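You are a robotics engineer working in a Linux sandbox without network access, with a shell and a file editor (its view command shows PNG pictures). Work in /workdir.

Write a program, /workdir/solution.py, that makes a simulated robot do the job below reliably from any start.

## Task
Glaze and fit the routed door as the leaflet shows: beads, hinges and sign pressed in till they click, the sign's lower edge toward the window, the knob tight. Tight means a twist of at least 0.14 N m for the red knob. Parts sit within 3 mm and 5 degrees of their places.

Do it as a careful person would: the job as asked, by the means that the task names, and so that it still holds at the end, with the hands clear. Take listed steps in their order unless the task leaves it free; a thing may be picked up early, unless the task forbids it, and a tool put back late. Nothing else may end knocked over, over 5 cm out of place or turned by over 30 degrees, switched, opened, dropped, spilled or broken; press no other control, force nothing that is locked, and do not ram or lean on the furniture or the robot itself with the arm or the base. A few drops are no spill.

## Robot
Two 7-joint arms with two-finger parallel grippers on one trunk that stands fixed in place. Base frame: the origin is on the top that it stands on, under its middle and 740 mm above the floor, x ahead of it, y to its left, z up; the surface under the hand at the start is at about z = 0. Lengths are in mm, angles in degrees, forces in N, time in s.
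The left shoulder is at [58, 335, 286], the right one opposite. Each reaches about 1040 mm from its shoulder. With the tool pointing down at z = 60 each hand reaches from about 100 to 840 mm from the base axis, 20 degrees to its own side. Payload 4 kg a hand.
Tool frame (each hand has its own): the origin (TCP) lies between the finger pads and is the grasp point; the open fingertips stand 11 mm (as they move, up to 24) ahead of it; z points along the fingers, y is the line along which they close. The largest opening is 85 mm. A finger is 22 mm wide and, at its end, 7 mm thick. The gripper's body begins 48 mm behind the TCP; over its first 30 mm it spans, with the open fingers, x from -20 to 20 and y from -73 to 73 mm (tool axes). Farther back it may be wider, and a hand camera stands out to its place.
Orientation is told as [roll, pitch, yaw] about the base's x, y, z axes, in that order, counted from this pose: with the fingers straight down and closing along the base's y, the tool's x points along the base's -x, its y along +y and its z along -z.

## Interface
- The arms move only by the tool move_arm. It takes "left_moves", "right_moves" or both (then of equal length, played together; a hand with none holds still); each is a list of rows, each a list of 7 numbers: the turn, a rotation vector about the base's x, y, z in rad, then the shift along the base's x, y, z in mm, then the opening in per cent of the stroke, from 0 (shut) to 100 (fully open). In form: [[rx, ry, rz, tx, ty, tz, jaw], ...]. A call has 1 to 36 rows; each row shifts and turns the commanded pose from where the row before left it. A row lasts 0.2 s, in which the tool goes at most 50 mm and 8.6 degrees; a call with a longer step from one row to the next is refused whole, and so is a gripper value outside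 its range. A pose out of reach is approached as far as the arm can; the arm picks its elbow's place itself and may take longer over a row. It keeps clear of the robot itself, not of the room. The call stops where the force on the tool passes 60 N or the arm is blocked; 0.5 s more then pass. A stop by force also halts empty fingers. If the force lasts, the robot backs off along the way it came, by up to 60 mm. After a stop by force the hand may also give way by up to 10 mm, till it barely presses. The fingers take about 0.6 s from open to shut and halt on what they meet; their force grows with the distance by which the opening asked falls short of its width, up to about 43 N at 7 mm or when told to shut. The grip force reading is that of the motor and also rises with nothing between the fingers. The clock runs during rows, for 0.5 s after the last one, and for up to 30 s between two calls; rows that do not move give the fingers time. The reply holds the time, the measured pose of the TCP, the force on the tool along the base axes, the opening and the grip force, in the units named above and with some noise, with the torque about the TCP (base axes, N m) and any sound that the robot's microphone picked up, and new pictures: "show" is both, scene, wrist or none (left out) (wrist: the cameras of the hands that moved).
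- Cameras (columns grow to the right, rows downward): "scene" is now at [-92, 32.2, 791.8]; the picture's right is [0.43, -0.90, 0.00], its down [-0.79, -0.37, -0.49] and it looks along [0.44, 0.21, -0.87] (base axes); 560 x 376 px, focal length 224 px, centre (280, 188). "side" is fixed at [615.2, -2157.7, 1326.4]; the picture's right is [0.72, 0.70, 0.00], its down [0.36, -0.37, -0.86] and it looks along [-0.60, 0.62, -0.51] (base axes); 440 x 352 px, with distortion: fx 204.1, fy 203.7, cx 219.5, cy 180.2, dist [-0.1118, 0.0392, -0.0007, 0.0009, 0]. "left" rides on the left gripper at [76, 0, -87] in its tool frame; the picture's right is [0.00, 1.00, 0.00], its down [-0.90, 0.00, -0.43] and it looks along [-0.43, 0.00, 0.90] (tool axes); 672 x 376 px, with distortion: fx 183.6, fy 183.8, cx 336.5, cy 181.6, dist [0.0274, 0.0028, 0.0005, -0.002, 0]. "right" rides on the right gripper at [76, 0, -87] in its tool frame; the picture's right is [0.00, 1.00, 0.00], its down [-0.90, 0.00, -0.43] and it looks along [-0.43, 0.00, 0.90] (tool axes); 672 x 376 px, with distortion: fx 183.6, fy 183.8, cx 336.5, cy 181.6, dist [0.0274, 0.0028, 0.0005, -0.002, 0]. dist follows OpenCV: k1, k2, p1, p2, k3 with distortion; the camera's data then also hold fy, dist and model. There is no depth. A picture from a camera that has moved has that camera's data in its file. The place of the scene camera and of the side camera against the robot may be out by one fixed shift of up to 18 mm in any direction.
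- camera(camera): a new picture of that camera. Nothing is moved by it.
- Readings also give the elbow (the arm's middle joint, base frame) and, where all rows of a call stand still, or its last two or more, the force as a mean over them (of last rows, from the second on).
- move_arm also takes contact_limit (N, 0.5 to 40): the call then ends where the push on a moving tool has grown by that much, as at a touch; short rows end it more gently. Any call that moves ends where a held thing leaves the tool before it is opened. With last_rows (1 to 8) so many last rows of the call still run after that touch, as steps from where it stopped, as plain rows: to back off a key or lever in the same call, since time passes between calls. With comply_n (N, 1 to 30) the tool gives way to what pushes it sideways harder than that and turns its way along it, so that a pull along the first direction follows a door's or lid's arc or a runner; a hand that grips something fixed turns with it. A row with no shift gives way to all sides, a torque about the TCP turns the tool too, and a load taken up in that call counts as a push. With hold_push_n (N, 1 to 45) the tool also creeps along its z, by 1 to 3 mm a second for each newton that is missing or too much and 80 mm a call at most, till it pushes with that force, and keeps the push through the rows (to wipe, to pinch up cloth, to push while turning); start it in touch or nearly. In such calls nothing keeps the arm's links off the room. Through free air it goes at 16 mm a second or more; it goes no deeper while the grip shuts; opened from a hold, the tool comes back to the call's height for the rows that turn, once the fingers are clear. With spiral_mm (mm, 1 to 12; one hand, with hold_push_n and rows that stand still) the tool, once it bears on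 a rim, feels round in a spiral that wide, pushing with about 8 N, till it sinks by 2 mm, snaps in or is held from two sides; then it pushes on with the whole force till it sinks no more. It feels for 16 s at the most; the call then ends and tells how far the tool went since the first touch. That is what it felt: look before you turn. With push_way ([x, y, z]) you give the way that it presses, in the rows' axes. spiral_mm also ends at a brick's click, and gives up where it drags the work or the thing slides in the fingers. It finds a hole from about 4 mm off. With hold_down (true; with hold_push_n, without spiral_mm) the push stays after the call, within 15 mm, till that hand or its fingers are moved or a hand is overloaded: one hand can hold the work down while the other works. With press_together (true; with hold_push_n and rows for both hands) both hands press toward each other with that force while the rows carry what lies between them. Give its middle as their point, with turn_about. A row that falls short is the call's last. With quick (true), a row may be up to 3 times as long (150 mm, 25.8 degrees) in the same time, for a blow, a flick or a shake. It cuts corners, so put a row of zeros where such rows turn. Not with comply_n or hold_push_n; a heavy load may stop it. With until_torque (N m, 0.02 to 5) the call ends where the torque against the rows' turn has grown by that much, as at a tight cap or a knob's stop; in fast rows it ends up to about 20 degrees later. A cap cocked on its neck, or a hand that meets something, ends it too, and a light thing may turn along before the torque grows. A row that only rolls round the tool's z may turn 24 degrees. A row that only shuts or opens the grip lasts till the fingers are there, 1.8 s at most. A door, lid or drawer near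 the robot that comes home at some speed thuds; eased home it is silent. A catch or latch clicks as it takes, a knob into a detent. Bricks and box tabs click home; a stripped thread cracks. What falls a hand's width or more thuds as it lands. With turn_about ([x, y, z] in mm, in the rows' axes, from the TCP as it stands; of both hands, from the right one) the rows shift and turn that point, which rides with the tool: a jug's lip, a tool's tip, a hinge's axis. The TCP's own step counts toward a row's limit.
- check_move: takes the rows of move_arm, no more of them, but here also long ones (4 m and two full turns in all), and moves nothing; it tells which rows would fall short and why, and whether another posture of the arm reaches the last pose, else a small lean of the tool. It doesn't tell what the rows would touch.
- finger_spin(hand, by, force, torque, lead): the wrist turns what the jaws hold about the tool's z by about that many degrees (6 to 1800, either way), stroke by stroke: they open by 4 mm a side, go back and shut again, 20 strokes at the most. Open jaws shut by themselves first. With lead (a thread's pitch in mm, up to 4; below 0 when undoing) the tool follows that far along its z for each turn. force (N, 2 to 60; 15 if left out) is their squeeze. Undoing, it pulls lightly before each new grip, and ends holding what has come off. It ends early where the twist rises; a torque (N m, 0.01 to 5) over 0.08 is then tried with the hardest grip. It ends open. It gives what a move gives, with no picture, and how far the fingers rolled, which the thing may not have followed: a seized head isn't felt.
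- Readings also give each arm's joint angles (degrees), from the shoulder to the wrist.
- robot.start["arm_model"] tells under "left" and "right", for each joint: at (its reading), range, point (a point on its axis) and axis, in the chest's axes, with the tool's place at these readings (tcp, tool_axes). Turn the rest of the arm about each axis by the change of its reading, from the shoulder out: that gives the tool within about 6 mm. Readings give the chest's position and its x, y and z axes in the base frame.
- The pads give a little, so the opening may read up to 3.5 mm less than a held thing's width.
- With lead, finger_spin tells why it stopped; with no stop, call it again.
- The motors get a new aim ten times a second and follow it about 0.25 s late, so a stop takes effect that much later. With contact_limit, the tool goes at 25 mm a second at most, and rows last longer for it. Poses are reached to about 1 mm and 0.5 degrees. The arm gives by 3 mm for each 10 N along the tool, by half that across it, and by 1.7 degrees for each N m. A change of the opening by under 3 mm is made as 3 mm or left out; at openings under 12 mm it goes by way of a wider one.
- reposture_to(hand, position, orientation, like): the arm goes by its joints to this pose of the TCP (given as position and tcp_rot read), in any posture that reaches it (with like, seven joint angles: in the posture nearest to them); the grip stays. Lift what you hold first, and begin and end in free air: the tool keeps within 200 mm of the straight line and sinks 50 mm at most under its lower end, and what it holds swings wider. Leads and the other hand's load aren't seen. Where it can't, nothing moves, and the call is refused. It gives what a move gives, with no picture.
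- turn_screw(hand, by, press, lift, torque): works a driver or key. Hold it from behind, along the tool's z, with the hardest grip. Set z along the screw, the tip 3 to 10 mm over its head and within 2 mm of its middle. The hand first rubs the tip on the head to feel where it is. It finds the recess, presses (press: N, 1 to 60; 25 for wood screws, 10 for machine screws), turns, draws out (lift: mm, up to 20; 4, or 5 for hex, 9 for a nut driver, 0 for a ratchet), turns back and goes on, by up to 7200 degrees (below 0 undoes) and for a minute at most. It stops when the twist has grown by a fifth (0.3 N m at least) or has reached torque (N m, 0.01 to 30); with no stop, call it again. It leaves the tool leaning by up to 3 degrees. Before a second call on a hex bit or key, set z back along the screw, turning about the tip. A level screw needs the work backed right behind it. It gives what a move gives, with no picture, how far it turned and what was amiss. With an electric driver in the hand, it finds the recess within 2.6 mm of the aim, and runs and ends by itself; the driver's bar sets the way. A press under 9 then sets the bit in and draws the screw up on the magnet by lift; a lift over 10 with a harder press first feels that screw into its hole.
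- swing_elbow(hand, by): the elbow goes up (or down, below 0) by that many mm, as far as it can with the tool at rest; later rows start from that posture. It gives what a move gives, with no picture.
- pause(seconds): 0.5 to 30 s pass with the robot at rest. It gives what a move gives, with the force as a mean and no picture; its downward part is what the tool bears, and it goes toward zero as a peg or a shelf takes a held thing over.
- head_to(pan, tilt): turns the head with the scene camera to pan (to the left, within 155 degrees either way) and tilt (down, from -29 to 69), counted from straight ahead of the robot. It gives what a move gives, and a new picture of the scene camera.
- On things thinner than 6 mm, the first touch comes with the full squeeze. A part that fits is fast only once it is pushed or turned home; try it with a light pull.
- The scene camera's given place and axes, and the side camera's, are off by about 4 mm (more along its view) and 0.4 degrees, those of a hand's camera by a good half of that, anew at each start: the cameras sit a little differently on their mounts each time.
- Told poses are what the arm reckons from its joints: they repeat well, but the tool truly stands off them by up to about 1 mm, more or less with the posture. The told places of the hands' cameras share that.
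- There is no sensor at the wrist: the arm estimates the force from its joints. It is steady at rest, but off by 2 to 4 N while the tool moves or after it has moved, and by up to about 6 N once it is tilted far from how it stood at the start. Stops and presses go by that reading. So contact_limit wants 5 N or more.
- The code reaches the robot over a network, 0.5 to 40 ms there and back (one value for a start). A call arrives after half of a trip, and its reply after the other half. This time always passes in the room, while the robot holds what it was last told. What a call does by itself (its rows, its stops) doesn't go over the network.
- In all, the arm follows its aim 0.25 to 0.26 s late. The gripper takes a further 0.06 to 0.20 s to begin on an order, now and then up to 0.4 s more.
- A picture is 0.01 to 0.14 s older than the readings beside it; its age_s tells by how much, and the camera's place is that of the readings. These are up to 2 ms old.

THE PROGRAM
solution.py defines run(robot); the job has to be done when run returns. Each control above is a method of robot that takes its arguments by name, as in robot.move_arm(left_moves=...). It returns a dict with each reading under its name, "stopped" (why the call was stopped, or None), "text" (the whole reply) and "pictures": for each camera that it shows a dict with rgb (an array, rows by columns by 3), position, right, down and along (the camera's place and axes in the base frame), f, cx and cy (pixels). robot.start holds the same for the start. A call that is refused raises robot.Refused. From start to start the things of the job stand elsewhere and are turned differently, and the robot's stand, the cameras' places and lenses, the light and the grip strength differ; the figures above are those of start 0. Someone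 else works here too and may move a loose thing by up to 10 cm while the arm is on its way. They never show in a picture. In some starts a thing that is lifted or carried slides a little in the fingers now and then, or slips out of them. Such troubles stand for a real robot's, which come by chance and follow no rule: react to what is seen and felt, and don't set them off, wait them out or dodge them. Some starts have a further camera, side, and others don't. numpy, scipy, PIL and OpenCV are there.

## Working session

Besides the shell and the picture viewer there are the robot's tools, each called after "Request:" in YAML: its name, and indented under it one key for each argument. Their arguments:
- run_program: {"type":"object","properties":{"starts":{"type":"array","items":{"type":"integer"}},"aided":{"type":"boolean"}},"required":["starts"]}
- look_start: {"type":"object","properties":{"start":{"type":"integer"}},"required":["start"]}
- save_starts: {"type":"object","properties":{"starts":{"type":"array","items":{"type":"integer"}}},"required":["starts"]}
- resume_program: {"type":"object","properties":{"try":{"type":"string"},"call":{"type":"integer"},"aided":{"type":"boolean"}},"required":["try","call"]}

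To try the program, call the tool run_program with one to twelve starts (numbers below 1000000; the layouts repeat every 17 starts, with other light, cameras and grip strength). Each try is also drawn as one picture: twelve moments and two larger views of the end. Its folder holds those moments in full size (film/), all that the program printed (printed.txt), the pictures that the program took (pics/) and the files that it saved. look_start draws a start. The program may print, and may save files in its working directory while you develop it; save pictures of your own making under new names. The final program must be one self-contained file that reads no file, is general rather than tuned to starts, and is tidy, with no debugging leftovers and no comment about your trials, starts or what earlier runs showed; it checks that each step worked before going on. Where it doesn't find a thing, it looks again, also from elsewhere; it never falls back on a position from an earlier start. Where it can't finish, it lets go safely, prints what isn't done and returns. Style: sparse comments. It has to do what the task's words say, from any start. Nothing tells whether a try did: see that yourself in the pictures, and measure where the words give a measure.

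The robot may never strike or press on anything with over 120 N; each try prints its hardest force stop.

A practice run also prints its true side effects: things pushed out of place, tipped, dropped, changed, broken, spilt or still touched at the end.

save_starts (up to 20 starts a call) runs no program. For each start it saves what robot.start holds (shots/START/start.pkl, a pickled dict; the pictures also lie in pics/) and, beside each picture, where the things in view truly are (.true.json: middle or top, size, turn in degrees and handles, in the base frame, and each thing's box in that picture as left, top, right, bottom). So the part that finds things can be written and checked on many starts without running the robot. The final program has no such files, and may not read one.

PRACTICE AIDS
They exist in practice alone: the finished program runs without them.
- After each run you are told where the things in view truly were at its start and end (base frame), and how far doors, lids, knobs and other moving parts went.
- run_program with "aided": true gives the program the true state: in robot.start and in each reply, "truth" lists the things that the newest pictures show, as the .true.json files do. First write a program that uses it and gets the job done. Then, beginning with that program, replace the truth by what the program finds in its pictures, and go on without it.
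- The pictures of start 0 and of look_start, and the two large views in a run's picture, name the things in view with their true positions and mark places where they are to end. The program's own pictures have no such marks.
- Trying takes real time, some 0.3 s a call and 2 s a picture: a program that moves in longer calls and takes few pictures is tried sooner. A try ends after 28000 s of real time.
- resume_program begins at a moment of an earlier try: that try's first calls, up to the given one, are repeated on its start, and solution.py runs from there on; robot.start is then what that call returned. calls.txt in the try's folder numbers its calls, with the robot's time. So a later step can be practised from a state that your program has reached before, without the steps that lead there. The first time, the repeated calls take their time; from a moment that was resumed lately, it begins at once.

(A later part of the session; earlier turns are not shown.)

```bash
cd /workdir; cat src/f_job.py
```

```text
# ---------------------------------------------------------------- the job

APPROACHES = [(0, 0, -1)] + [(turn('z', way) @ turn('y', tilt))[:3, 2] * -1
                             for tilt in (14, 28) for way in range(0, 360, 45)]
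CLOSE_SPOTS = ((-5, -90), (-5, 90), (80, 0))
NUDGES = ((0, 0), (0, 0), (0.8, 0.8), (-0.8, -0.8))


class Job:
    def __init__(self, robot):
        self.robot = robot
        self.hands = [Hand(robot, side) for side in ('left', 'right')]
        self.room, self.views, self.lead = None, [], None

    def other(self, hand):
        return self.hands[hand is self.hands[0]]

    # ------------------------------------------------------------ getting about

    def travel(self, hand, goal):
        """Take the hand over everything to the goal, and a load as low as can be."""
        other = self.other(hand)
        others = other.solids(other.pose)

        def route(level, bow):
            A, B = hand.above(hand.pose, level), hand.above(goal, level)
            return [A] + [hand.above(T, level) for T in hand.sweep(A, B, -bow * self.room.door[:3, 0])] + [goal]

        def risk(level, bow):
            worst = 0
            for T in route(level, bow)[1:-1]:
                solids = hand.solids(T)
                worst = max(worst, self.room.risk(solids))
                if worst == np.inf or (np.linalg.norm(T[:3, 3] - other.pose[:3, 3]) < 350 and min(
                        a.gap(b, inv(A) @ B) for a, A in solids for b, B in others) < 12):
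                    return np.inf
            return worst

        levels = (58, 80, 105, 150, 220, 290)[not hand.load:]
        options = [(level / 12 + abs(bow) / 25, level, bow) for level in levels for bow in (0, 70, 140, -90)]
        for _, level, bow in itertools.islice(ranked(options, risk), 8):
            path = route(level, bow)
            if hand.can_follow(path):
                hand.parked = False
                return hand.follow(path)
        raise NoWay(f'the {hand.side} hand found no way')

    def park(self, hand):
        if hand.parked:
            return
        side = np.sign(hand.shoulder[1])
        options = []
        for way, twist in itertools.product(range(-60, 80, 15), range(60, 301, 30)):
            place = hand.shoulder + turn('z', side * way)[:3, 0] * 280
            options.append((abs(way - 60) / 5 + abs(twist - hand.wound()) / 60,
                            tool_pose((*place[:2], 300), side * way - twist)))
        self.first_way(hand, ranked(options, lambda T: self.room.risk(hand.solids(T))))
        hand.parked = True

    def first_way(self, hand, options):
        for _, T in itertools.islice(options, 6):
            try:
                return self.travel(hand, T)
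            except NoWay:
                pass
        raise NoWay(f'the {hand.side} hand found no way')

    def send(self, hand, goal):
        self.park(self.other(hand))
        self.travel(hand, goal)

    # ------------------------------------------------------------ looking

    def look(self, hand):
        view = hand.picture()
        other = self.other(hand)
        view.hide(gripper(round(other.opening)), other.pose, 3)
        if self.room:
            self.mark(view)
        return view

    def mark(self, view):
        for T in self.room.leaflets:
            view.hide(LEAFLET, T, 4)
        for kind, place in self.room.parts:
            view.hide(kind.shape, self.room.door @ place, 2)
        off_door = ~grown(view.drawn(DOOR, self.room.door), 2)
        view.masks['brass'] = filled(view.masks['brass'] | (view.masks['gleam'] & off_door))

    def outlooks(self, point, spots, distance, hands, shun):
        """Hands and poses whose camera stands at these spots over the point, the best first."""
        options = []
        for hand, approach, yaw, scale in itertools.product(hands, APPROACHES, range(0, 360, 20), (1, 0.65)):
            base = tool_pose(point, yaw, approach)
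            poses = [base @ shift(*(np.array([scale * x, scale * y, -distance]) - CAMERA)) for x, y in spots]
            cost = (lean(base) / 5 + 14 * (1 - scale) + abs(hand.winding(poses[0]) - hand.wound()) / 120
                    + np.linalg.norm((point - hand.shoulder)[:2]) / 120 + hand.parked + sum(map(hand.strain, poses))
                    + np.ptp([hand.winding(T) for T in poses]) / 60
                    + sum(max(0, 90 - apart(base, T)[1]) / 4 for T in shun))
            options.append((cost, hand, poses))
        return ranked(options, lambda hand, poses: sum(self.room.risk(hand.solids(T)) for T in poses))

    def inspect(self, point, spots=CLOSE_SPOTS, distance=205, hands=None, shun=()):
        for _, hand, poses in itertools.islice(self.outlooks(point, spots, distance, hands or self.hands, shun), 10):
            try:
                views = []
                for T in poses:
                    self.send(hand, T)
                    views.append(self.look(hand))
                self.views += views
                return views
            except NoWay:
                pass
        raise NoWay('found no place to look from')

    def begin(self):
        """Find the door and the furniture, and fit each hand's camera to the door."""
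        door = None
        for way in (None, 20, 55, -20):
            for hand in self.hands:
                high = placed(hand.pose, (*hand.pose[:2, 3], 340))
                goal = placed(high, (min(high[0, 3], 300), *high[1:3, 3]))
                if way is not None:
                    azimuth = way * np.sign(hand.shoulder[1])
                    place = hand.shoulder + turn('z', azimuth)[:3, 0] * 260
                    goal = tool_pose((*place[:2], 340), azimuth - np.clip(hand.wound(), 40, 320))
                if hand.can_follow(path := [high] + hand.sweep(high, goal)):
                    hand.follow(path)
                self.views.append(self.look(hand))
            if (door := find_door(self.views)) is not None:
                break
        else:
            raise Trouble('the door was not found')
        self.room = Room(door, self.views, [hand.shoulder for hand in self.hands])
        for view in self.views:
            self.mark(view)
        for hand in self.hands[::-1]:
            self.calibrate(hand)
        self.room.relief = Relief(self.room.chart, self.views, self.views, self.room.known())

    def calibrate(self, hand):
        views = []
        for spots in (((20, -100), (20, 100)), ((-10, 40),), ((40, -40),), ((20, -100), (20, 100))):
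            views += self.inspect(apply(self.room.door, (0, 0, FACE)), spots, 185, [hand], [v.tool for v in views[1:]])
            if len(views) >= 4:
                door, misfit = fitted(door_edges, self.room.door, views, firmness((5, 5, 0.05), (0.01, 0.01, 3)),
                                      (8, 4, 2, 1.5, 1.5), calibrate=hand)
                if misfit < 0.5:
                    self.room.door = door
                    return
        raise Trouble(f'the {hand.side} camera could not be fitted to the door')

    def forget(self, kind, T):
        """Blank a place in the pictures so far: what they show there is no longer true."""
        for view in self.views:
            view.hide(kind.shape, T, 5)

    def locate(self, kind):
        """Find a loose part; gives its pose and the close views of it."""
        chart = Chart(self.room.door, *WORK_AREA, 3.5)
        sweeps = [(x, y) for y in (0, -330, 380) for x in (-180, 120)]
        for sweep in range(2 * len(sweeps)):
            found = chart.matches(self.views, kind.colour, (9, 22, 34), kind.pattern, kind.yaws, 0.3, 30)
            found.sort(key=lambda f: apart(f[1], self.room.door)[0] / 4000 - f[0])
            spots = [T for score, T in found[:2] if score > 0.55 - 0.04 * sweep]
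            if self.lead is not None:
                spots, self.lead = [shift(*self.lead[:2], 12)], None
            for spot in spots:
                try:
                    part, views = self.examine(kind, spot[:3, 3])
                except NoWay:
                    part = None
                if part is not None:
                    return part, views
                for view in self.views:
                    view.masks[kind.colour][grown(view.drawn(kind.shape, spot), 3)] = 0
            if not spots or sweep % 2:
                self.views = self.views[-8:]
                point = apply(self.room.door, (*sweeps[sweep % len(sweeps)], 0))
                self.inspect(point, ((30, 0),), 380)
        raise Trouble(f'no {kind.name} was found')

    def examine(self, kind, point):
        views = self.inspect(point)
        part = recognised(kind, views, point)
        if part is not None and np.linalg.norm((part[:3, 3] - point)[:2]) > 45:
            views = self.inspect(point := apply(part, kind.middle))
            part = recognised(kind, views, point)
        return part, views

    def in_hand(self, hand, view):
        """The load's pose in the tool's frame, as the picture shows it."""
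        kind, _, pose = hand.load
        tie = firmness((3, 0.02, 3), (0.02, 3, 0.02), inv(pose))
        return inv(view.tool) @ refitted(kind, view.tool @ pose, [view], tie, (8, 5, 3, 2, 1.5))

    def recheck(self, hand):
        """Look at the load and the door again, for either may have moved."""
        view = self.look(hand)
        kind, _, pose = hand.load
        seen = self.in_hand(hand, view)
        trace('  along', (inv(view.tool) @ refitted(kind, view.tool @ pose, [view], firmness((3, 0.02, 0.02), 0.02, inv(pose))))[0, 3] - pose[0, 3])
        trace('in hand', view.no, offset_deg(seen @ inv(pose)), 'like', likeness(kind, view.tool @ pose, [view]), likeness(kind, view.tool @ seen, [view]))
        view.hide(kind.shape, view.tool @ seen, 3)
        door, misfit = fitted(door_edges, self.room.door, [view], firmness((2, 2, 0.3), (0.03, 0.03, 1)), (3, 2, 1.5))
        trace('door', offset_deg(inv(self.room.door) @ door), misfit)
        if misfit < 0.5:
            self.room.door = shift(*door[:2, 3]) @ turn('z', heading(door[:2, 0]))

    # ------------------------------------------------------------ planning

    def cost(self, hand, T, opening, relief=None):
        """What speaks against the hand's closing or opening at this pose, and coming to it from above."""
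        cost = hand.strain(T) + (hand.strain(backed(T, 45)) + hand.strain(raised(T, 60))) / 2
        if cost < np.inf:
            cost += self.room.squeeze(opening, T)
        if cost < np.inf:
            cost += self.room.risk([(gripper(opening), T)], relief)
        return cost

    def seatings(self, hand, load, target):
        """Ways for the hand to bring its load straight to the target."""
        options = []
        for twin in load.kind.twins * load.grip.fits:
            T = self.room.door @ target @ inv(load.pose @ twin)
            if lean(T) < 32:
                options.append((0, T, functools.partial(self.seat, hand, twin, target)))
        return ((cost, act) for cost, _, act in ranked(options, lambda T, _: self.cost(hand, T, load.grip.width + 8)))

    def meetings(self, giver, held, taker, taken):
        """Poses of a part in the air at which both hands can hold it, given their tools' poses in its frame."""
        down, across = unit(held[:3, 2] + taken[:3, 2]), unit(held[:3, 2] - taken[:3, 2])
        frame = np.eye(4)
        frame[:3, :3] = [across, np.cross(-down, across), -down]
        facing = heading(taker.shoulder - giver.shoulder)
        options = []
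        for x, y, yaw in itertools.product((300, 230, 370), (0, -70, 70, 140), (0, -25, 25, -50, 50)):
            X = shift(x, y, 95) @ turn('z', facing + yaw) @ frame
            options.append((giver.strain(X @ held) + taker.strain(X @ taken) + taker.strain(backed(X @ taken, 60))
                            + abs(yaw) / 25 + abs(y) / 70 + abs(x - 300) / 70, X))
        return ranked(options, lambda X: self.room.risk([(gripper(30), X @ T) for T in (held, taken, backed(taken, 60))]))

    def handovers(self, giver, load, target):
        """Ways to pass the load to the other hand, in a grip that serves better."""
        taker, kind, held = self.other(giver), load.kind, inv(load.pose)
        options = []
        for twin, grip in itertools.product(kind.twins * (kind in (LONG_BEAD, SHORT_BEAD, SIGN)), kind.grips):
            taken = twin @ grip.tool
            gain = lean(held) - lean(grip.tool)
            if (25 < angle(held[:3, 2], taken[:3, 2]) < 115 and abs(held[0, 3] - taken[0, 3]) > 30
                    and (grip.fits or gain > 45)):
                options.append((12 + grip.cost + 40 * (not grip.fits), twin, grip))

        def extra(twin, grip):
            M = load.pose @ twin @ grip.tool
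            gap = min(shape(load.grip.width + 12).gap(shape(grip.width + 16), M) for shape in (gripper, fingers))
            if gap < 6:
                return np.inf
            onward = least(self.seatings(taker, Load(kind, grip, inv(grip.tool)), target))
            return (max(0, 14 - gap) / 2 + min(onward, 30) + least(self.meetings(giver, held, taker, twin @ grip.tool)))

        for cost, twin, grip in ranked(options, extra):
            for _, X in itertools.islice(self.meetings(giver, held, taker, twin @ grip.tool), 2):
                yield cost, functools.partial(self.hand_over, giver, X, twin, grip)

    def set_downs(self, hand, load):
        """Ways to lay the load on the door's bare stile, as upright as can be."""
        kind, options = load.kind, []
        for (n, rest), twin, x, yaw in itertools.product(enumerate(kind.rests), kind.twins, (0, -30), FULL_TURN):
            spot = kind.resting(shift(x, -123) @ turn('z', yaw) @ rest @ shift(*-kind.middle), FACE)
            corners = apply(spot, kind.body.corners)
            T = self.room.door @ spot @ inv(load.pose @ twin)
            if np.abs(corners[:, 1] + 123).max() < 32 and lean(T) < 50:
                options.append((40 + 20 * n + (lean(T) / 15) ** 2, T))
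        for cost, T in ranked(options, lambda T: self.cost(hand, raised(T, 1), load.grip.width + 10)):
            yield cost, functools.partial(self.set_down, hand, T)

    def ways_on(self, hand, load, target):
        return itertools.chain(self.seatings(hand, load, target), self.handovers(hand, load, target),
                               self.set_downs(hand, load))

    def picks(self, kind, part, views, target):
        relief = Relief(Chart(shift(*part[:2, 3]), (-180, 180), (-180, 180), 2.5), views, self.views,
                        self.room.known() + [(kind.body, part)])
        options, onward = [], {}
        for hand, twin, (n, grip) in itertools.product(self.hands, kind.twins, enumerate(kind.grips)):
            T = part @ twin @ grip.tool
            if lean(T) < 50:
                cost = grip.cost + (lean(T) / 18) ** 2 + hand.parked + abs(hand.winding(T) - hand.wound()) / 200
                options.append((cost + 12 * (not grip.fits), hand, part @ twin, n))

        def extra(hand, part, n):
            grip = kind.grips[n]
            cost = self.cost(hand, part @ grip.tool, min(grip.width + 14, STROKE), relief)
            if cost < np.inf and (hand, n) not in onward:
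                onward[hand, n] = least(self.ways_on(hand, Load(kind, grip, inv(grip.tool)), target))
            return cost + onward.get((hand, n), 0) - 12 * (not grip.fits)

        return ((cost, hand, part, kind.grips[n]) for cost, hand, part, n in ranked(options, extra))

    # ------------------------------------------------------------ handling

    def fetch(self, kind, target):
        part, views = self.locate(kind)
        trace('found', kind.name, part[:3, 3], offset_deg(part)[3:], 'like', likeness(kind, part, views), [v.no for v in views])
        for cost, hand, part, grip in itertools.islice(self.picks(kind, part, views, target), 12):
            trace('pick', hand.side, 'cost', cost, 'lean', lean(part @ grip.tool), 'offset', grip.offset, 'fits', grip.fits)
            hand.prepare(grip.width + 14)
            try:
                self.send(hand, backed(part @ grip.tool, 45))
            except NoWay:
                continue
            self.forget(kind, part)
            self.lead = part[:3, 3]
            self.grasp(hand, kind, part, grip, [self.look(hand)], 0.2)
            self.lead = None
            return
        raise Trouble(f'the {kind.name} could not be reached')

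    def grasp(self, hand, kind, part, grip, views, play):
        """From just before the part: look, go in gently and shut the fingers."""
        if likeness(kind, part, views) < 0.55:
            raise Trouble(f'the {kind.name} has moved')
        tie = firmness((2, 2, play), (0.2, 0.2, 2), grip.tool)
        before = part
        part = refitted(kind, part, views, tie)
        trace('pregrasp', views[-1].no, offset_deg(inv(before @ grip.tool) @ part @ grip.tool), 'like', likeness(kind, part, views))
        if likeness(kind, part, views) < 0.72:
            raise Trouble(f'the {kind.name} has moved')
        goal = part @ grip.tool
        hand.settle(backed(goal, 40))
        hand.feel(goal)
        if apart(hand.pose, goal)[0] > 2.5:
            hand.follow([backed(goal, 45)])
            raise Trouble(f'a finger met something beside the {kind.name}')
        if not hand.stopped:
            hand.settle(goal)
        off = (inv(hand.pose) @ goal)[:3, 3]
        hand.open_to(0)
        trace('shut', hand.opening, 'off', off, hand.force)
        if not -4.5 < hand.opening - grip.width < 2.5:
            hand.open_to(grip.width + 16)
            hand.follow([backed(goal, 45)])
            raise Trouble(f'the grip on the {kind.name} failed')
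        hand.load = Load(kind, grip, shift(off[0], 0, off[2]) @ inv(grip.tool))
        view = self.look(hand)
        pose = hand.load.pose
        trace('  along', (inv(view.tool) @ refitted(kind, view.tool @ pose, [view], firmness((3, 0.02, 0.02), 0.02, inv(pose))))[0, 3] - pose[0, 3])
        trace('held', view.no, offset_deg(self.in_hand(hand, view) @ inv(hand.load.pose)))

    def hand_over(self, giver, X, twin, grip):
        taker, kind = self.other(giver), giver.load.kind
        trace('handover', X[:3, 3], 'offset', grip.offset, 'pitch', lean(grip.tool))
        self.send(giver, X @ inv(giver.load.pose))
        self.recheck(giver)
        part = giver.pose @ giver.load.pose @ twin
        taker.prepare(grip.width + 16)
        self.travel(taker, backed(part @ grip.tool, 60) @ shift(x=-45))
        views = [self.look(taker)]
        taker.follow([backed(part @ grip.tool, 45)])
        self.grasp(taker, kind, part, grip, views + [self.look(taker)], 2)
        giver.release(12)
        giver.follow([backed(giver.pose, 60)])

    def set_down(self, hand, T):
        kind = hand.load.kind
        trace('set down')
        self.send(hand, raised(T, 12))
        hand.feel(raised(T, -4))
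        self.lead = (hand.pose @ hand.load.pose)[:3, 3]
        hand.release(10)
        hand.follow([backed(hand.pose, 40)])

    def seat(self, hand, twin, target):
        """Put the load into its place and press it home; True when it is in."""
        kind = hand.load.kind

        def holding(place):
            return self.room.door @ place @ inv(hand.load.pose @ twin)

        lift = kind.rim + 6 - kind.foot(target)
        self.send(hand, holding(raised(target, lift)))
        hand.clicked = False
        for nudge in NUDGES:
            self.recheck(hand)
            aim = shift(*nudge) @ target
            hand.settle(holding(raised(aim, lift)))
            hand.feel(holding(raised(aim, kind.rim + 1.5 - kind.foot(target))))
            if not hand.stopped:
                hand.settle(holding(raised(aim, kind.rim + 1.5 - kind.foot(target))))
                hand.feel(holding(raised(aim, kind.proud - 4)))
            height = hand.pose[2, 3] - holding(target)[2, 3]
            trace('seat', nudge, 'at', offset_deg(inv(self.room.door @ target) @ hand.pose @ hand.load.pose @ twin), hand.force, bool(hand.stopped))
            if height < kind.proud + 3 and (hand.press(28) or hand.press(40) if kind.snaps else hand.press(8) or True):
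                break
            trace('not in', hand.pose[2, 3] - holding(target)[2, 3], hand.force)
            hand.follow([holding(raised(aim, lift))])
        else:
            raise Trouble(f'the {kind.name} did not go in')
        trace('pressed', offset_deg(inv(self.room.door @ target) @ hand.pose @ hand.load.pose @ twin), hand.force, hand.clicked)
        if kind is KNOB:
            self.tighten(hand)
        else:
            hand.release()
        self.room.parts.append((kind, target))
        trace('released', hand.force)
        hand.follow([backed(hand.pose, 60)])
        view = hand.picture()
        place = inv(self.room.door) @ refitted(kind, self.room.door @ target, [view], firmness((2, 2, 0.1), (0.1, 0.1, 2)))
        trace('placed', view.no, offset_deg(inv(target) @ place), likeness(kind, self.room.door @ place, [view]))
        return True

    def tighten(self, hand):
        hand.load = None
        start, turns = hand.pose, 0
        for _ in range(12):
            reply = hand.note(self.robot.finger_spin(hand=hand.side, by=360, force=15, torque=0.22, lead=1.0))
            turns += reply['fingers rolled'] / 360
            hand.prepare(44)
            trace('spin', reply['fingers rolled'], reply['strokes'], hand.stopped, offset_deg(inv(start) @ hand.pose), hand.joints[6])
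            if 'torque asked' in hand.stopped:
                return
            hand.follow([raised(start, -min(turns, KNOB.proud))])

    def fit(self, kind, target):
        trouble, count = None, len(self.room.parts)
        for _ in range(8):
            if len(self.room.parts) > count:
                return
            try:
                hand = next((hand for hand in self.hands if hand.load), None)
                if hand is None:
                    self.fetch(kind, target)
                    continue
                for _, act in itertools.islice(self.ways_on(hand, hand.load, target), 10):
                    try:
                        act()
                        break
                    except NoWay:
                        pass
                else:
                    raise Trouble(f'found no way on with the {kind.name}')
            except Trouble as error:
                trouble = error
                trace('TROUBLE', error)
                if isinstance(error, Slipped):
                    self.lead = hand.pose[:3, 3]
        raise trouble or Trouble('too many tries')

    def finish(self):
        for hand in self.hands:
            self.park(hand)


def run(robot):
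    job = Job(robot)
    todo = [(kind, target) for kind, targets in STEPS for target in targets]
    try:
        job.begin()
        while todo:
            job.fit(*todo[0])
            del todo[0]
        job.finish()
    except (Trouble, robot.Refused) as trouble:
        print(f'Stopped: {trouble}. Not done: {", ".join(kind.name for kind, _ in todo)}.')
```

```bash
cd /workdir; cat src/c_vision.py src/e_room.py
```

```text
# ---------------------------------------------------------------- seeing

def filled(mask):
    out = np.zeros(mask.shape, np.uint8)
    cv2.drawContours(out, cv2.findContours(mask.astype(np.uint8), cv2.RETR_EXTERNAL, cv2.CHAIN_APPROX_SIMPLE)[0],
                     -1, 1, -1)
    return out


def grown(mask, pixels):
    return cv2.dilate(mask.astype(np.uint8), np.ones((2 * pixels + 1,) * 2, np.uint8)) > 0


def hsv(rgb):
    h, s, v = cv2.split(cv2.cvtColor(cv2.GaussianBlur(rgb.astype(np.float32) / 255, (0, 0), 0.6), cv2.COLOR_RGB2HSV))
    return np.where(h > 300, h - 360, h), s, v


def white_balance(rgb):
    """Gains that bring the bench to a set grey."""
    _, s, v = hsv(rgb)
    bench = (s < 0.27) & (v > 0.2) & (v < 0.56)
    return np.array([100, 106, 107]) / np.median(rgb[bench], axis=0) if bench.mean() > 0.02 else np.ones(3)


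def colour_masks(rgb):
    h, s, v = hsv(rgb)
    lit = v > 0.07
    masks = dict(
        green=filled((h > 100) & (h < 165) & (s > 0.27) & lit),
        red=filled((h > -15) & (h < 9) & (s > 0.3) & lit),
        brown=(h >= 8) & (h < 24) & (s > 0.36) & lit,
        brass=(h < 50) & (((h > 34.5) & (s > 0.54)) | ((h > 26) & (s > 0.8))) & lit,
        gleam=(v > 0.8) | ((h > 36) & (h < 75) & (s > 0.3) & (v > 0.5)),
        pale=(h > 38) & (h < 75) & (s > 0.2) & (s < 0.55) & (v > 0.55),
        white=filled((s < 0.2) & (v > 0.62) & (rgb[..., 0] > 0.97 * rgb[..., 2])),
        wall=(h > 30) & (h < 75) & (s > 0.25) & (v < 0.62),
        thing=((s > 0.3) & (v > 0.13)) | (v > 0.8))
    return {name: m.astype(np.uint8) for name, m in masks.items()}


def sample(image, uv, how=cv2.INTER_LINEAR):
    """Image values at an array of pixel positions; zero outside."""
    flat = np.clip(uv, -9, 9999).astype(np.float32).reshape(-1, 2)
    n = len(flat)
    flat = np.vstack([flat, np.zeros((-n % 256 + 256, 2), np.float32)]).reshape(-1, 256, 2)
    values = cv2.remap(image, flat, None, how)
    return values.reshape(-1, *image.shape[2:])[:n].reshape(*uv.shape[:-1], *image.shape[2:])


class View:
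    """An undistorted picture of a hand's camera."""

    def __init__(self, hand, picture, tool, opening):
        self.hand, self.tool = hand, tool
        self.focal = np.array([picture['f'], picture.get('fy', picture['f'])])
        self.centre = np.array([picture['cx'], picture['cy']])
        K = np.vstack([np.c_[np.diag(self.focal), self.centre], (0, 0, 1)])
        size = picture['rgb'].shape[1::-1]
        mx, my = cv2.initUndistortRectifyMap(K, np.array(picture.get('dist', np.zeros(5)), float), None, K, size,
                                             cv2.CV_32FC1)
        self.rgb = cv2.remap(picture['rgb'], mx, my, cv2.INTER_CUBIC)
        if hand.gains is None:
            hand.gains = white_balance(self.rgb[:size[1] // 2])
        self.masks = colour_masks(self.rgb * hand.gains)
        self.told = shift(*picture['position'])
        axes = np.array([picture['right'], picture['down'], picture['along']]).T
        self.told[:3, :3] = Rotation.from_matrix(axes).as_matrix()
        self.seen = (mx > 2) & (mx < size[0] - 3) & (my > 2) & (my < size[1] - 3)
        self.hide(fingers(round(opening)), tool, 3)

    @property
    def pose(self):
        return self.told @ self.hand.mount

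    def pixels(self, points):
        c = apply(inv(self.pose), points)
        return np.where(c[..., 2:] > 5, c[..., :2] / np.maximum(c[..., 2:], 5) * self.focal + self.centre, -99)

    def drawn(self, shape, T):
        mask = np.zeros(self.seen.shape, np.uint8)
        T = inv(self.pose) @ T
        for corners in shape.solids:
            c = apply(T, corners)
            front, back = c[c[:, 2] >= 5][:, None], c[c[:, 2] < 5][None]
            if len(front):
                cut = front + (back - front) * (front[..., 2:] - 5) / (front[..., 2:] - back[..., 2:])
                c = np.concatenate([front, cut], axis=1).reshape(-1, 3)
                uv = (c[:, :2] / c[:, 2:] * self.focal + self.centre) * 16
                cv2.fillConvexPoly(mask, cv2.convexHull(uv.round().astype(np.int32)), 1, cv2.LINE_8, 4)
        return mask > 0

    def hide(self, shape, T, pixels):
        self.seen &= ~grown(self.drawn(shape, T), pixels)

    def sees(self, uv):
        return sample(self.seen.view(np.uint8), uv, cv2.INTER_NEAREST) > 0

    def shows(self, colour, uv):
        return sample(self.masks[colour], uv, cv2.INTER_NEAREST) > 0

    def profiles(self, points, dirs, outward, reach):
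        """Lines of pixels across model edges, from inside to outside, for those that are in sight."""
        uv = self.pixels(points)
        along = unit(self.pixels(points + 0.2 * dirs) - uv)
        across = along[:, ::-1] * (1, -1)
        across *= np.sign(((self.pixels(points + 0.2 * outward) - uv) * across).sum(1))[:, None]
        steps = np.arange(-reach - 3, reach + 3.01, 0.25)
        lines = uv[:, None] + across[:, None] * steps[:, None]
        k = np.flatnonzero(self.sees(lines).all(1))
        strips = lines[k] + along[k, None] * np.array([-1, 0, 1])[:, None, None, None]
        return k, uv[k], across[k], steps, strips


def peak(strength, allowed):
    """Per row, the sub-sample index of the highest allowed local maximum, and its height."""
    a, b, c = strength[:, :-2], strength[:, 1:-1], strength[:, 2:]
    height = np.where((b >= a) & (b > c) & allowed[..., 1:-1], b, 0)
    i, j = np.arange(len(b)), height.argmax(1)
    return j + 1 + 0.5 * (a - c)[i, j] / np.minimum((a - 2 * b + c)[i, j], -1e-6), height[i, j]


def outline_edges(view, shape, colour, T, reach):
    """Where the silhouette of a shape of this colour lies in the picture."""
    points, dirs, outward, square = shape.outline(apply(inv(T), view.pose[:3, 3]))
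    R = T[:3, :3].T
    k, uv, across, steps, strips = view.profiles(apply(T, points), dirs @ R, outward @ R, reach)
    inside = np.cumsum(view.shows(colour, strips).mean(0), axis=1)
    step = (2 * inside[:, 12:-12] - inside[:, :-24] - inside[:, 24:]) / 12
    best = (step - 0.15 * np.abs(steps[12:-12]) / reach).argmax(1)
    rough = steps[12:-12][best]
    rgb = sample(view.rgb.astype(np.float32), strips, cv2.INTER_CUBIC).mean(0)
    index, height = peak(np.linalg.norm(rgb[:, 4:] - rgb[:, :-4], axis=2), np.abs(steps[2:-2] - rough[:, None]) < 1.3)
    sharp = height > 6
    offset = np.where(sharp, steps[2] + 0.25 * index, rough)
    weight = np.where(sharp, 1, 0.3) * np.clip(square[k] / 0.25, 0.2, 1)
    good = step[np.arange(len(k)), best] > 0.5
    return points[k][good], (uv + across * offset[:, None])[good], across[good], weight[good]


def contrast_edges(view, T, reach, points, dirs, outward):
    """The strongest change of colour near each of these edge samples."""
    R = T[:3, :3].T
    k, uv, across, steps, strips = view.profiles(apply(T, points), dirs @ R, outward @ R, reach)
    rgb = sample(view.rgb.astype(np.float32), strips, cv2.INTER_CUBIC).mean(0)
    index, height = peak(np.linalg.norm(rgb[:, 4:] - rgb[:, :-4], axis=2), np.abs(steps[2:-2]) <= reach)
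    return points[k], uv + across * (steps[2] + 0.25 * index)[:, None], across, np.clip(height / 20, 0, 1) ** 2


def part_edges(kind, view, T, reach):
    found = outline_edges(view, kind.shape, kind.colour, T, reach)
    if reach > 2 or kind is KNOB:
        return found
    *inner, weight = contrast_edges(view, T, reach, *kind.shape.creases(apply(inv(T), view.pose[:3, 3])))
    return tuple(map(np.concatenate, zip(found, (*inner, 0.3 * weight))))


def door_rim():
    rows = []
    for (hx, hy), y, side in (((100, 150), 0, 1), (REBATE, 0, -1), (POCKET, POCKET_Y, -1)):
        for s in (-1, 1):
            rows += [((s * hx, y + t, FACE), (0, 1, 0), (s * side, 0, 0)) for t in np.arange(4 - hy, hy - 3, 5)]
            rows += [((t, y + s * hy, FACE), (1, 0, 0), (0, s * side, 0)) for t in np.arange(4 - hx, hx - 3, 5)]
    return np.array(rows, float).transpose(1, 0, 2)


DOOR_RIM = door_rim()


def door_edges(view, T, reach):
    """Where the door's light face ends in the picture."""
    points, dirs, outward = DOOR_RIM
    R = T[:3, :3].T
    k, uv, across, steps, strips = view.profiles(apply(T, points), dirs @ R, outward @ R, reach)
    light = sample(view.rgb[..., :2].mean(2, dtype=np.float32), strips, cv2.INTER_CUBIC).mean(0)
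    index, height = peak(light[:, :-4] - light[:, 4:], np.abs(steps[2:-2]) <= reach)
    good = (height > 10) & (light[:, :8].mean(1) > 100)
    offset = steps[2] + 0.25 * index
    return points[k][good], (uv + across * offset[:, None])[good], across[good], np.clip(height[good] / 30, 0, 1)


def pixel_slopes(view, T, points, uv, across):
    """Edge errors in pixels, and their slopes for small motions of the model and of the camera."""
    M = inv(view.pose) @ T
    c = apply(M, points)
    flat = c[:, :2] / c[:, 2:]
    error = ((flat * view.focal + view.centre - uv) * across).sum(1)
    g = across * view.focal
    g = np.c_[g, -(g * flat).sum(1)] / c[:, 2:]
    own = g @ M[:3, :3]
    return error, np.c_[own, np.cross(points, own)], -np.c_[g, np.cross(c, g)]


def nudged(T, step):
    return T @ shift(*step[:3]) @ spin(step[3:])


def offset_of(T):
    return np.r_[T[:3, 3], rotvec(T)]


def firmness(mm, degrees, frame=np.eye(4)):
    """Weights that tie a pose to a guess, given its spread along and about the axes of a frame."""
    R = frame[:3, :3].T
    return np.diag(1 / np.r_[mm * np.ones(3), np.radians(degrees) * np.ones(3)]) @ np.kron(np.eye(2), R)


def fitted(edges, T, views, tie, reaches, calibrate=None):
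    """Move a pose (and a hand's camera mount) until its edges lie on those in the views; also tells the misfit."""
    guess, errors = T, np.zeros(0)
    mount_tie = firmness(3.0, 0.3) if calibrate else firmness(1e-4, 1e-5)
    for reach in reaches:
        found = [edges(view, T, reach) for view in views]
        for _ in range(3):
            errors, own, mount = map(np.concatenate, zip(*(pixel_slopes(v, T, *f[:3]) for v, f in zip(views, found))))
            weight = np.concatenate([f[3] for f in found]) / (1 + (errors / (0.3 * reach)) ** 2)
            weight = np.sqrt(weight) / 0.5
            A = np.vstack([np.c_[own, mount] * weight[:, None], np.c_[tie, 0 * tie], np.c_[0 * tie, mount_tie]])
            b = np.r_[errors * weight, tie @ offset_of(inv(guess) @ T),
                      mount_tie @ offset_of(calibrate.mount) if calibrate else np.zeros(6)]
            step = np.linalg.lstsq(A, -b, rcond=None)[0]
            T = nudged(T, step[:6])
            if calibrate:
                calibrate.mount = nudged(calibrate.mount, step[6:])
    return T, (np.median(np.abs(errors)) if len(errors) > 12 else np.inf)


def overlap(shape, colour, T, views, pixels=4):
    """How well the shape's silhouettes cover that colour around them, from 0 to 1."""
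    both = either = 0
    for view in views:
        drawn = view.drawn(shape, T)
        shown = (view.masks[colour] > 0) & grown(drawn, pixels)
        both += np.count_nonzero(drawn & shown & view.seen)
        either += np.count_nonzero((drawn | shown) & view.seen)
    return both / max(either, 30)


class Chart:
    """A level grid on which the views are laid together."""

    def __init__(self, frame, xs, ys, cell):
        self.frame, self.cell = frame, cell
        self.grid = np.stack(np.meshgrid(np.arange(*xs, cell), np.arange(*ys, cell), 0, indexing='ij'), -1)[:, :, 0]

    def evidence(self, views, colour, height):
        """The share of the views that show this colour at each cell, and how many see the cell."""
        points = apply(self.frame, self.grid + (0, 0, height))
        shown = count = 0
        for view in views:
            uv = view.pixels(points)
            seen = view.sees(uv) / np.linalg.norm(points - view.pose[:3, 3], axis=-1) ** 2
            shown, count = shown + seen * view.shows(colour, uv), count + seen
        return (shown / np.maximum(count, 1e-12)).astype(np.float32), count > 0

    def kernel(self, pattern, yaw):
        n = int(max(np.abs(p[:4]).max() for p in pattern) * 1.42 / self.cell) + 1
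        u = np.arange(-n, n + 1) * self.cell
        c, s = np.cos(np.radians(yaw)), np.sin(np.radians(yaw))
        x, y = u[:, None] * c + u * s, u * c - u[:, None] * s
        patches = [((x >= x0) & (x <= x1) & (y >= y0) & (y <= y1), w) for x0, x1, y0, y1, w in pattern]
        return sum(m * w / max(m.sum(), 1) for m, w in patches).astype(np.float32)

    def matches(self, views, colour, heights, pattern, yaws, least, spacing):
        """Scores and poses where a pattern of weighted rectangles fits the colour, best first."""
        options, scores = list(itertools.product(heights, yaws)), []
        for height in heights:
            evidence = self.evidence(views, colour, height)[0]
            scores += [cv2.filter2D(evidence, -1, self.kernel(pattern, yaw), borderType=cv2.BORDER_CONSTANT)
                       for yaw in yaws]
        best, which = np.max(scores, axis=0), np.argmax(scores, axis=0)
        found = []
        while best.max() > least and len(found) < 6:
            at = np.unravel_index(best.argmax(), best.shape)
            height, yaw = options[which[at]]
            found.append((best[at], self.frame @ shift(*self.grid[at][:2], height) @ turn('z', yaw)))
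            best[np.linalg.norm(self.grid - self.grid[at], axis=-1) < spacing] = -1
        return found


def refitted(kind, T, views, tie, reaches=(5, 3, 2, 1.5)):
    return fitted(functools.partial(part_edges, kind), T, views, tie, reaches)[0]


def likeness(kind, T, views):
    return overlap(kind.shape, kind.colour, T, views)


def glass_contrast(T, views):
    weights = [contrast_edges(view, T, 2, *GLASS.outline(apply(inv(T), view.pose[:3, 3]))[:3])[3] for view in views]
    return np.concatenate(weights + [[0]]).mean()


def legibility(T, views):
    """How well the sign's letters show on its face at this pose; zero if that face isn't seen."""
    rows, columns = np.indices(LETTERS.shape)
    points = apply(T, np.stack([columns - 41.5, 4.0 - 2 * rows, np.full(rows.shape, 5.8)], -1))
    scores = []
    for view in views:
        uv = view.pixels(points)
        seen = view.sees(uv)
        if seen.sum() > 100 and unit(view.pose[:3, 3] - T[:3, 3]) @ T[:3, 2] > 0.25:
            light = sample(view.rgb[..., 0].astype(np.float32), uv)[seen]
            scores.append(np.corrcoef(light, LETTERS[seen])[0, 1] - 0.25 if light.std() > 4 else -0.25)
    return np.mean(scores) if scores else 0.0


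def settled(kind, T, views):
    """The part refitted as lying squarely on the bench or the door, if it nearly does."""
    for level, rest in itertools.product((0.0, FACE), kind.rests):
        if abs(kind.foot(T) - level) < 3.5 and kind.tilt(T, rest) < 7:
            up = min((twin[:3, :3] @ rest[2, :3] for twin in kind.twins + FLIPS * (kind is SIGN)),
                     key=lambda up: angle(up, T[2, :3]))
            flat = kind.resting(placed(inv(leaning(T[:3, :3] @ up)) @ T, T[:3, 3]), level)
            flat = refitted(kind, flat, views, firmness((3, 3, 0.01), (0.01, 0.01, 3), inv(flat)), (3, 2, 1.5))
            if likeness(kind, flat, views) > likeness(kind, T, views) - 0.025:
                return flat
    return T


def recognised(kind, views, near):
    """The pose of a part of this kind that lies near a point, or None."""
    chart = Chart(shift(*near[:2]), (-170, 170), (-170, 170), 2.5)
    spots = chart.matches(views, kind.colour, (6, 14, 22, 32, 42), kind.pattern, kind.yaws, 0.45, 22)
    for _, spot in sorted(spots, key=lambda s: np.linalg.norm(s[1][:2, 3] - near[:2]) / 300 - s[0])[:3]:
        guesses = [spot @ turn('z', yaw) @ rest @ shift(*-kind.middle) for rest in kind.rests for yaw in kind.spins]
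        for count, reaches in ((6, (7, 4)), (1, (4, 3, 2, 1.5))):
            guesses = [refitted(kind, T, views, firmness(8, 10), reaches) for T in guesses]
            guesses = sorted(guesses, key=lambda T: -likeness(kind, T, views))[:count]
        T = settled(kind, guesses[0], views)
        if likeness(kind, T, views) > 0.78:
            if kind is PANE:
                return max(T, T @ turn('z', 90), key=lambda T: glass_contrast(T, views))
            if kind is SIGN:
                return max((T @ flip for flip in FLIPS), key=lambda T: legibility(T, views))
            return T
    return None


# ---------------------------------------------------------------- the room

def find_door(views):
    pattern = [(-100, 100, -150, 150, 1.4), (-46, 46, -83, 83, -0.8), (-128, -108, -110, 110, -0.15),
               (108, 128, -110, 110, -0.15), (-60, 60, 158, 178, -0.15), (-60, 60, -178, -158, -0.15)]
    chart = Chart(np.eye(4), (-200, 950), (-950, 950), 5)
    for _, T in chart.matches(views, 'pale', [FACE], pattern, range(0, 180, 4), 0.4, 150):
        options = [fitted(door_edges, shift(z=-FACE) @ T @ turn('z', flip), views,
                          firmness((10, 10, 0.05), (0.01, 0.01, 5)), (6, 4, 3, 2)) for flip in (0, 180)]
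        door, misfit = max(options, key=lambda option: hole_contrast(views, option[0]))
        if misfit < 1.2 and hole_contrast(views, door) > 0.08:
            return door
    return None


def hole_contrast(views, door):
    """How much darker the face is where the hinges' holes should be."""
    spots = np.array(HOLES)[:, None] + np.vstack([lathe((2, 0), sides=4), lathe((11, 0), sides=4)])
    contrasts = [0.0]
    for view in views:
        uv = view.pixels(apply(door, spots))
        light = sample(view.rgb, uv).mean(-1)[view.sees(uv).all(1)]
        contrasts += list(1 - light[:, :4].min(1) / np.maximum(np.median(light[:, 4:], axis=1), 1))
    return np.median(contrasts)


class Relief:
    """How high things may stand on the bench, judged by their outlines in the views."""

    LEVELS = (3, 9, 16, 24, 34, 46, 60, 76, 95)

    def __init__(self, chart, fresh, views, known):
        self.chart, self.tops = chart, np.zeros(chart.grid.shape[:2], np.float32)
        standing = np.ones(self.tops.shape, bool)
        for shape, T in known:
            footprint = ConvexHull(apply(inv(chart.frame) @ T, shape.corners)[:, :2]).equations
            standing &= (chart.grid[..., :2] @ footprint[:, :2].T + footprint[:, 2]).max(-1) > 4
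        for low, high in zip(self.LEVELS, self.LEVELS[1:]):
            standing &= chart.evidence(fresh if low < 30 else views, 'thing', low)[0] > 0.97
            self.tops[standing] = high
        self.tops = cv2.dilate(self.tops, np.ones((3, 3), np.uint8))

    def depth(self, points):
        """How deep the points reach into those things."""
        cells = (apply(inv(self.chart.frame), points) - self.chart.grid[0, 0])[:, 1::-1] / self.chart.cell
        return np.clip((sample(self.tops, cells, cv2.INTER_NEAREST) - points[:, 2]).max(), 0, 15)


class Room:
    """The door with its fitted parts, and what else the hands have to keep clear of."""

    def __init__(self, door, views, shoulders):
        self.door, self.parts = door, []
        self.chart = Chart(door, (-450, 560), (-1150, 900), 5)
        feet = [lathe((55, 0), (55, 340)) + (x, y, 0) for x, y, _ in shoulders]
        self.robot = Shape(MAST + feet, step=100)
        self.leaflets = self.find_leaflets(views)
        self.walls = self.find_walls(views)
        self.relief = None

    def find_leaflets(self, views):
        pattern = [(3, 30, -210, 210, 1), (-30, -3, -210, 210, -1), (3, 25, 225, 265, -0.2), (3, 25, -265, -225, -0.2)]
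        leaflets = []
        spots = self.chart.matches(views, 'white', [0], pattern, range(-39, 40, 3), 0.4, 350)
        for _, T in sorted(spots, key=lambda spot: spot[1][:3, 3] @ self.door[:3, 0]):
            face = apply(T, [(x, y, 2 * x) for x in range(10, 100, 10) for y in range(-190, 200, 20)])
            if sum(view.shows('white', uv := view.pixels(face))[view.sees(uv)].sum() for view in views) > 50:
                leaflets.append(T)
                for view in views:
                    view.hide(LEAFLET, T, 6)
        return leaflets

    def find_walls(self, views):
        """Outward normals and distances of the walls that stand square to the door."""
        wall, seen = self.chart.evidence(views, 'wall', 0)
        places = self.chart.grid[..., :2]
        seen &= places[..., 0] > -100
        walls = []
        for axis, sign in ((0, 1), (1, 1), (1, -1)):
            way = sign * np.take(places[..., axis], 0, 1 - axis)[::sign]
            count = seen.sum(1 - axis)[::sign]
            share = (wall * seen).sum(1 - axis)[::sign] / np.maximum(count, 1)
            solid = np.convolve((share > 0.6) & (count > 8), np.ones(14))[13:] == 14
            for distance in way[solid & (way > 200)][:1]:
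                normal = sign * self.door[:3, axis]
                walls.append((normal, distance - 8 + normal @ self.door[:3, 3]))
                seen &= sign * places[..., axis] < distance
        return walls

    def known(self):
        return [(DOOR, self.door)] + [(LEAFLET, T) for T in self.leaflets]

    def risk(self, solids, relief=None):
        """The cost of being near the furniture or in things on the bench; inf for a touch."""
        cloud = np.vstack([apply(T, shape.cloud) for shape, T in solids])
        sills = np.where(cloud[:, 2] > 280, 65, 0)
        gap = min([self.robot.distance(cloud).min()]
                  + [LEAFLET.distance(apply(inv(T), cloud)).min() for T in self.leaflets]
                  + [(distance - cloud @ normal - sills).min() for normal, distance in self.walls])
        relief = relief or self.relief
        return np.inf if gap < 8 else max(0, 30 - gap) ** 2 / 60 + (2 * relief.depth(cloud) if relief else 0)

    def squeeze(self, opening, T):
        """The cost of the gripper's being near the bench, the door or the fitted parts; inf for a touch."""
        hand = gripper(opening)
        gap = min([apply(T, hand.corners)[:, 2].min(), hand.gap(DOOR, inv(T) @ self.door)]
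                  + [hand.gap(kind.body, inv(T) @ self.door @ place) + 0.5 for kind, place in self.parts
                     if np.linalg.norm(apply(self.door, place[:3, 3]) - T[:3, 3]) < 170])
        return np.inf if gap < 0.5 else 3 * max(0, 1.9 - gap)
```

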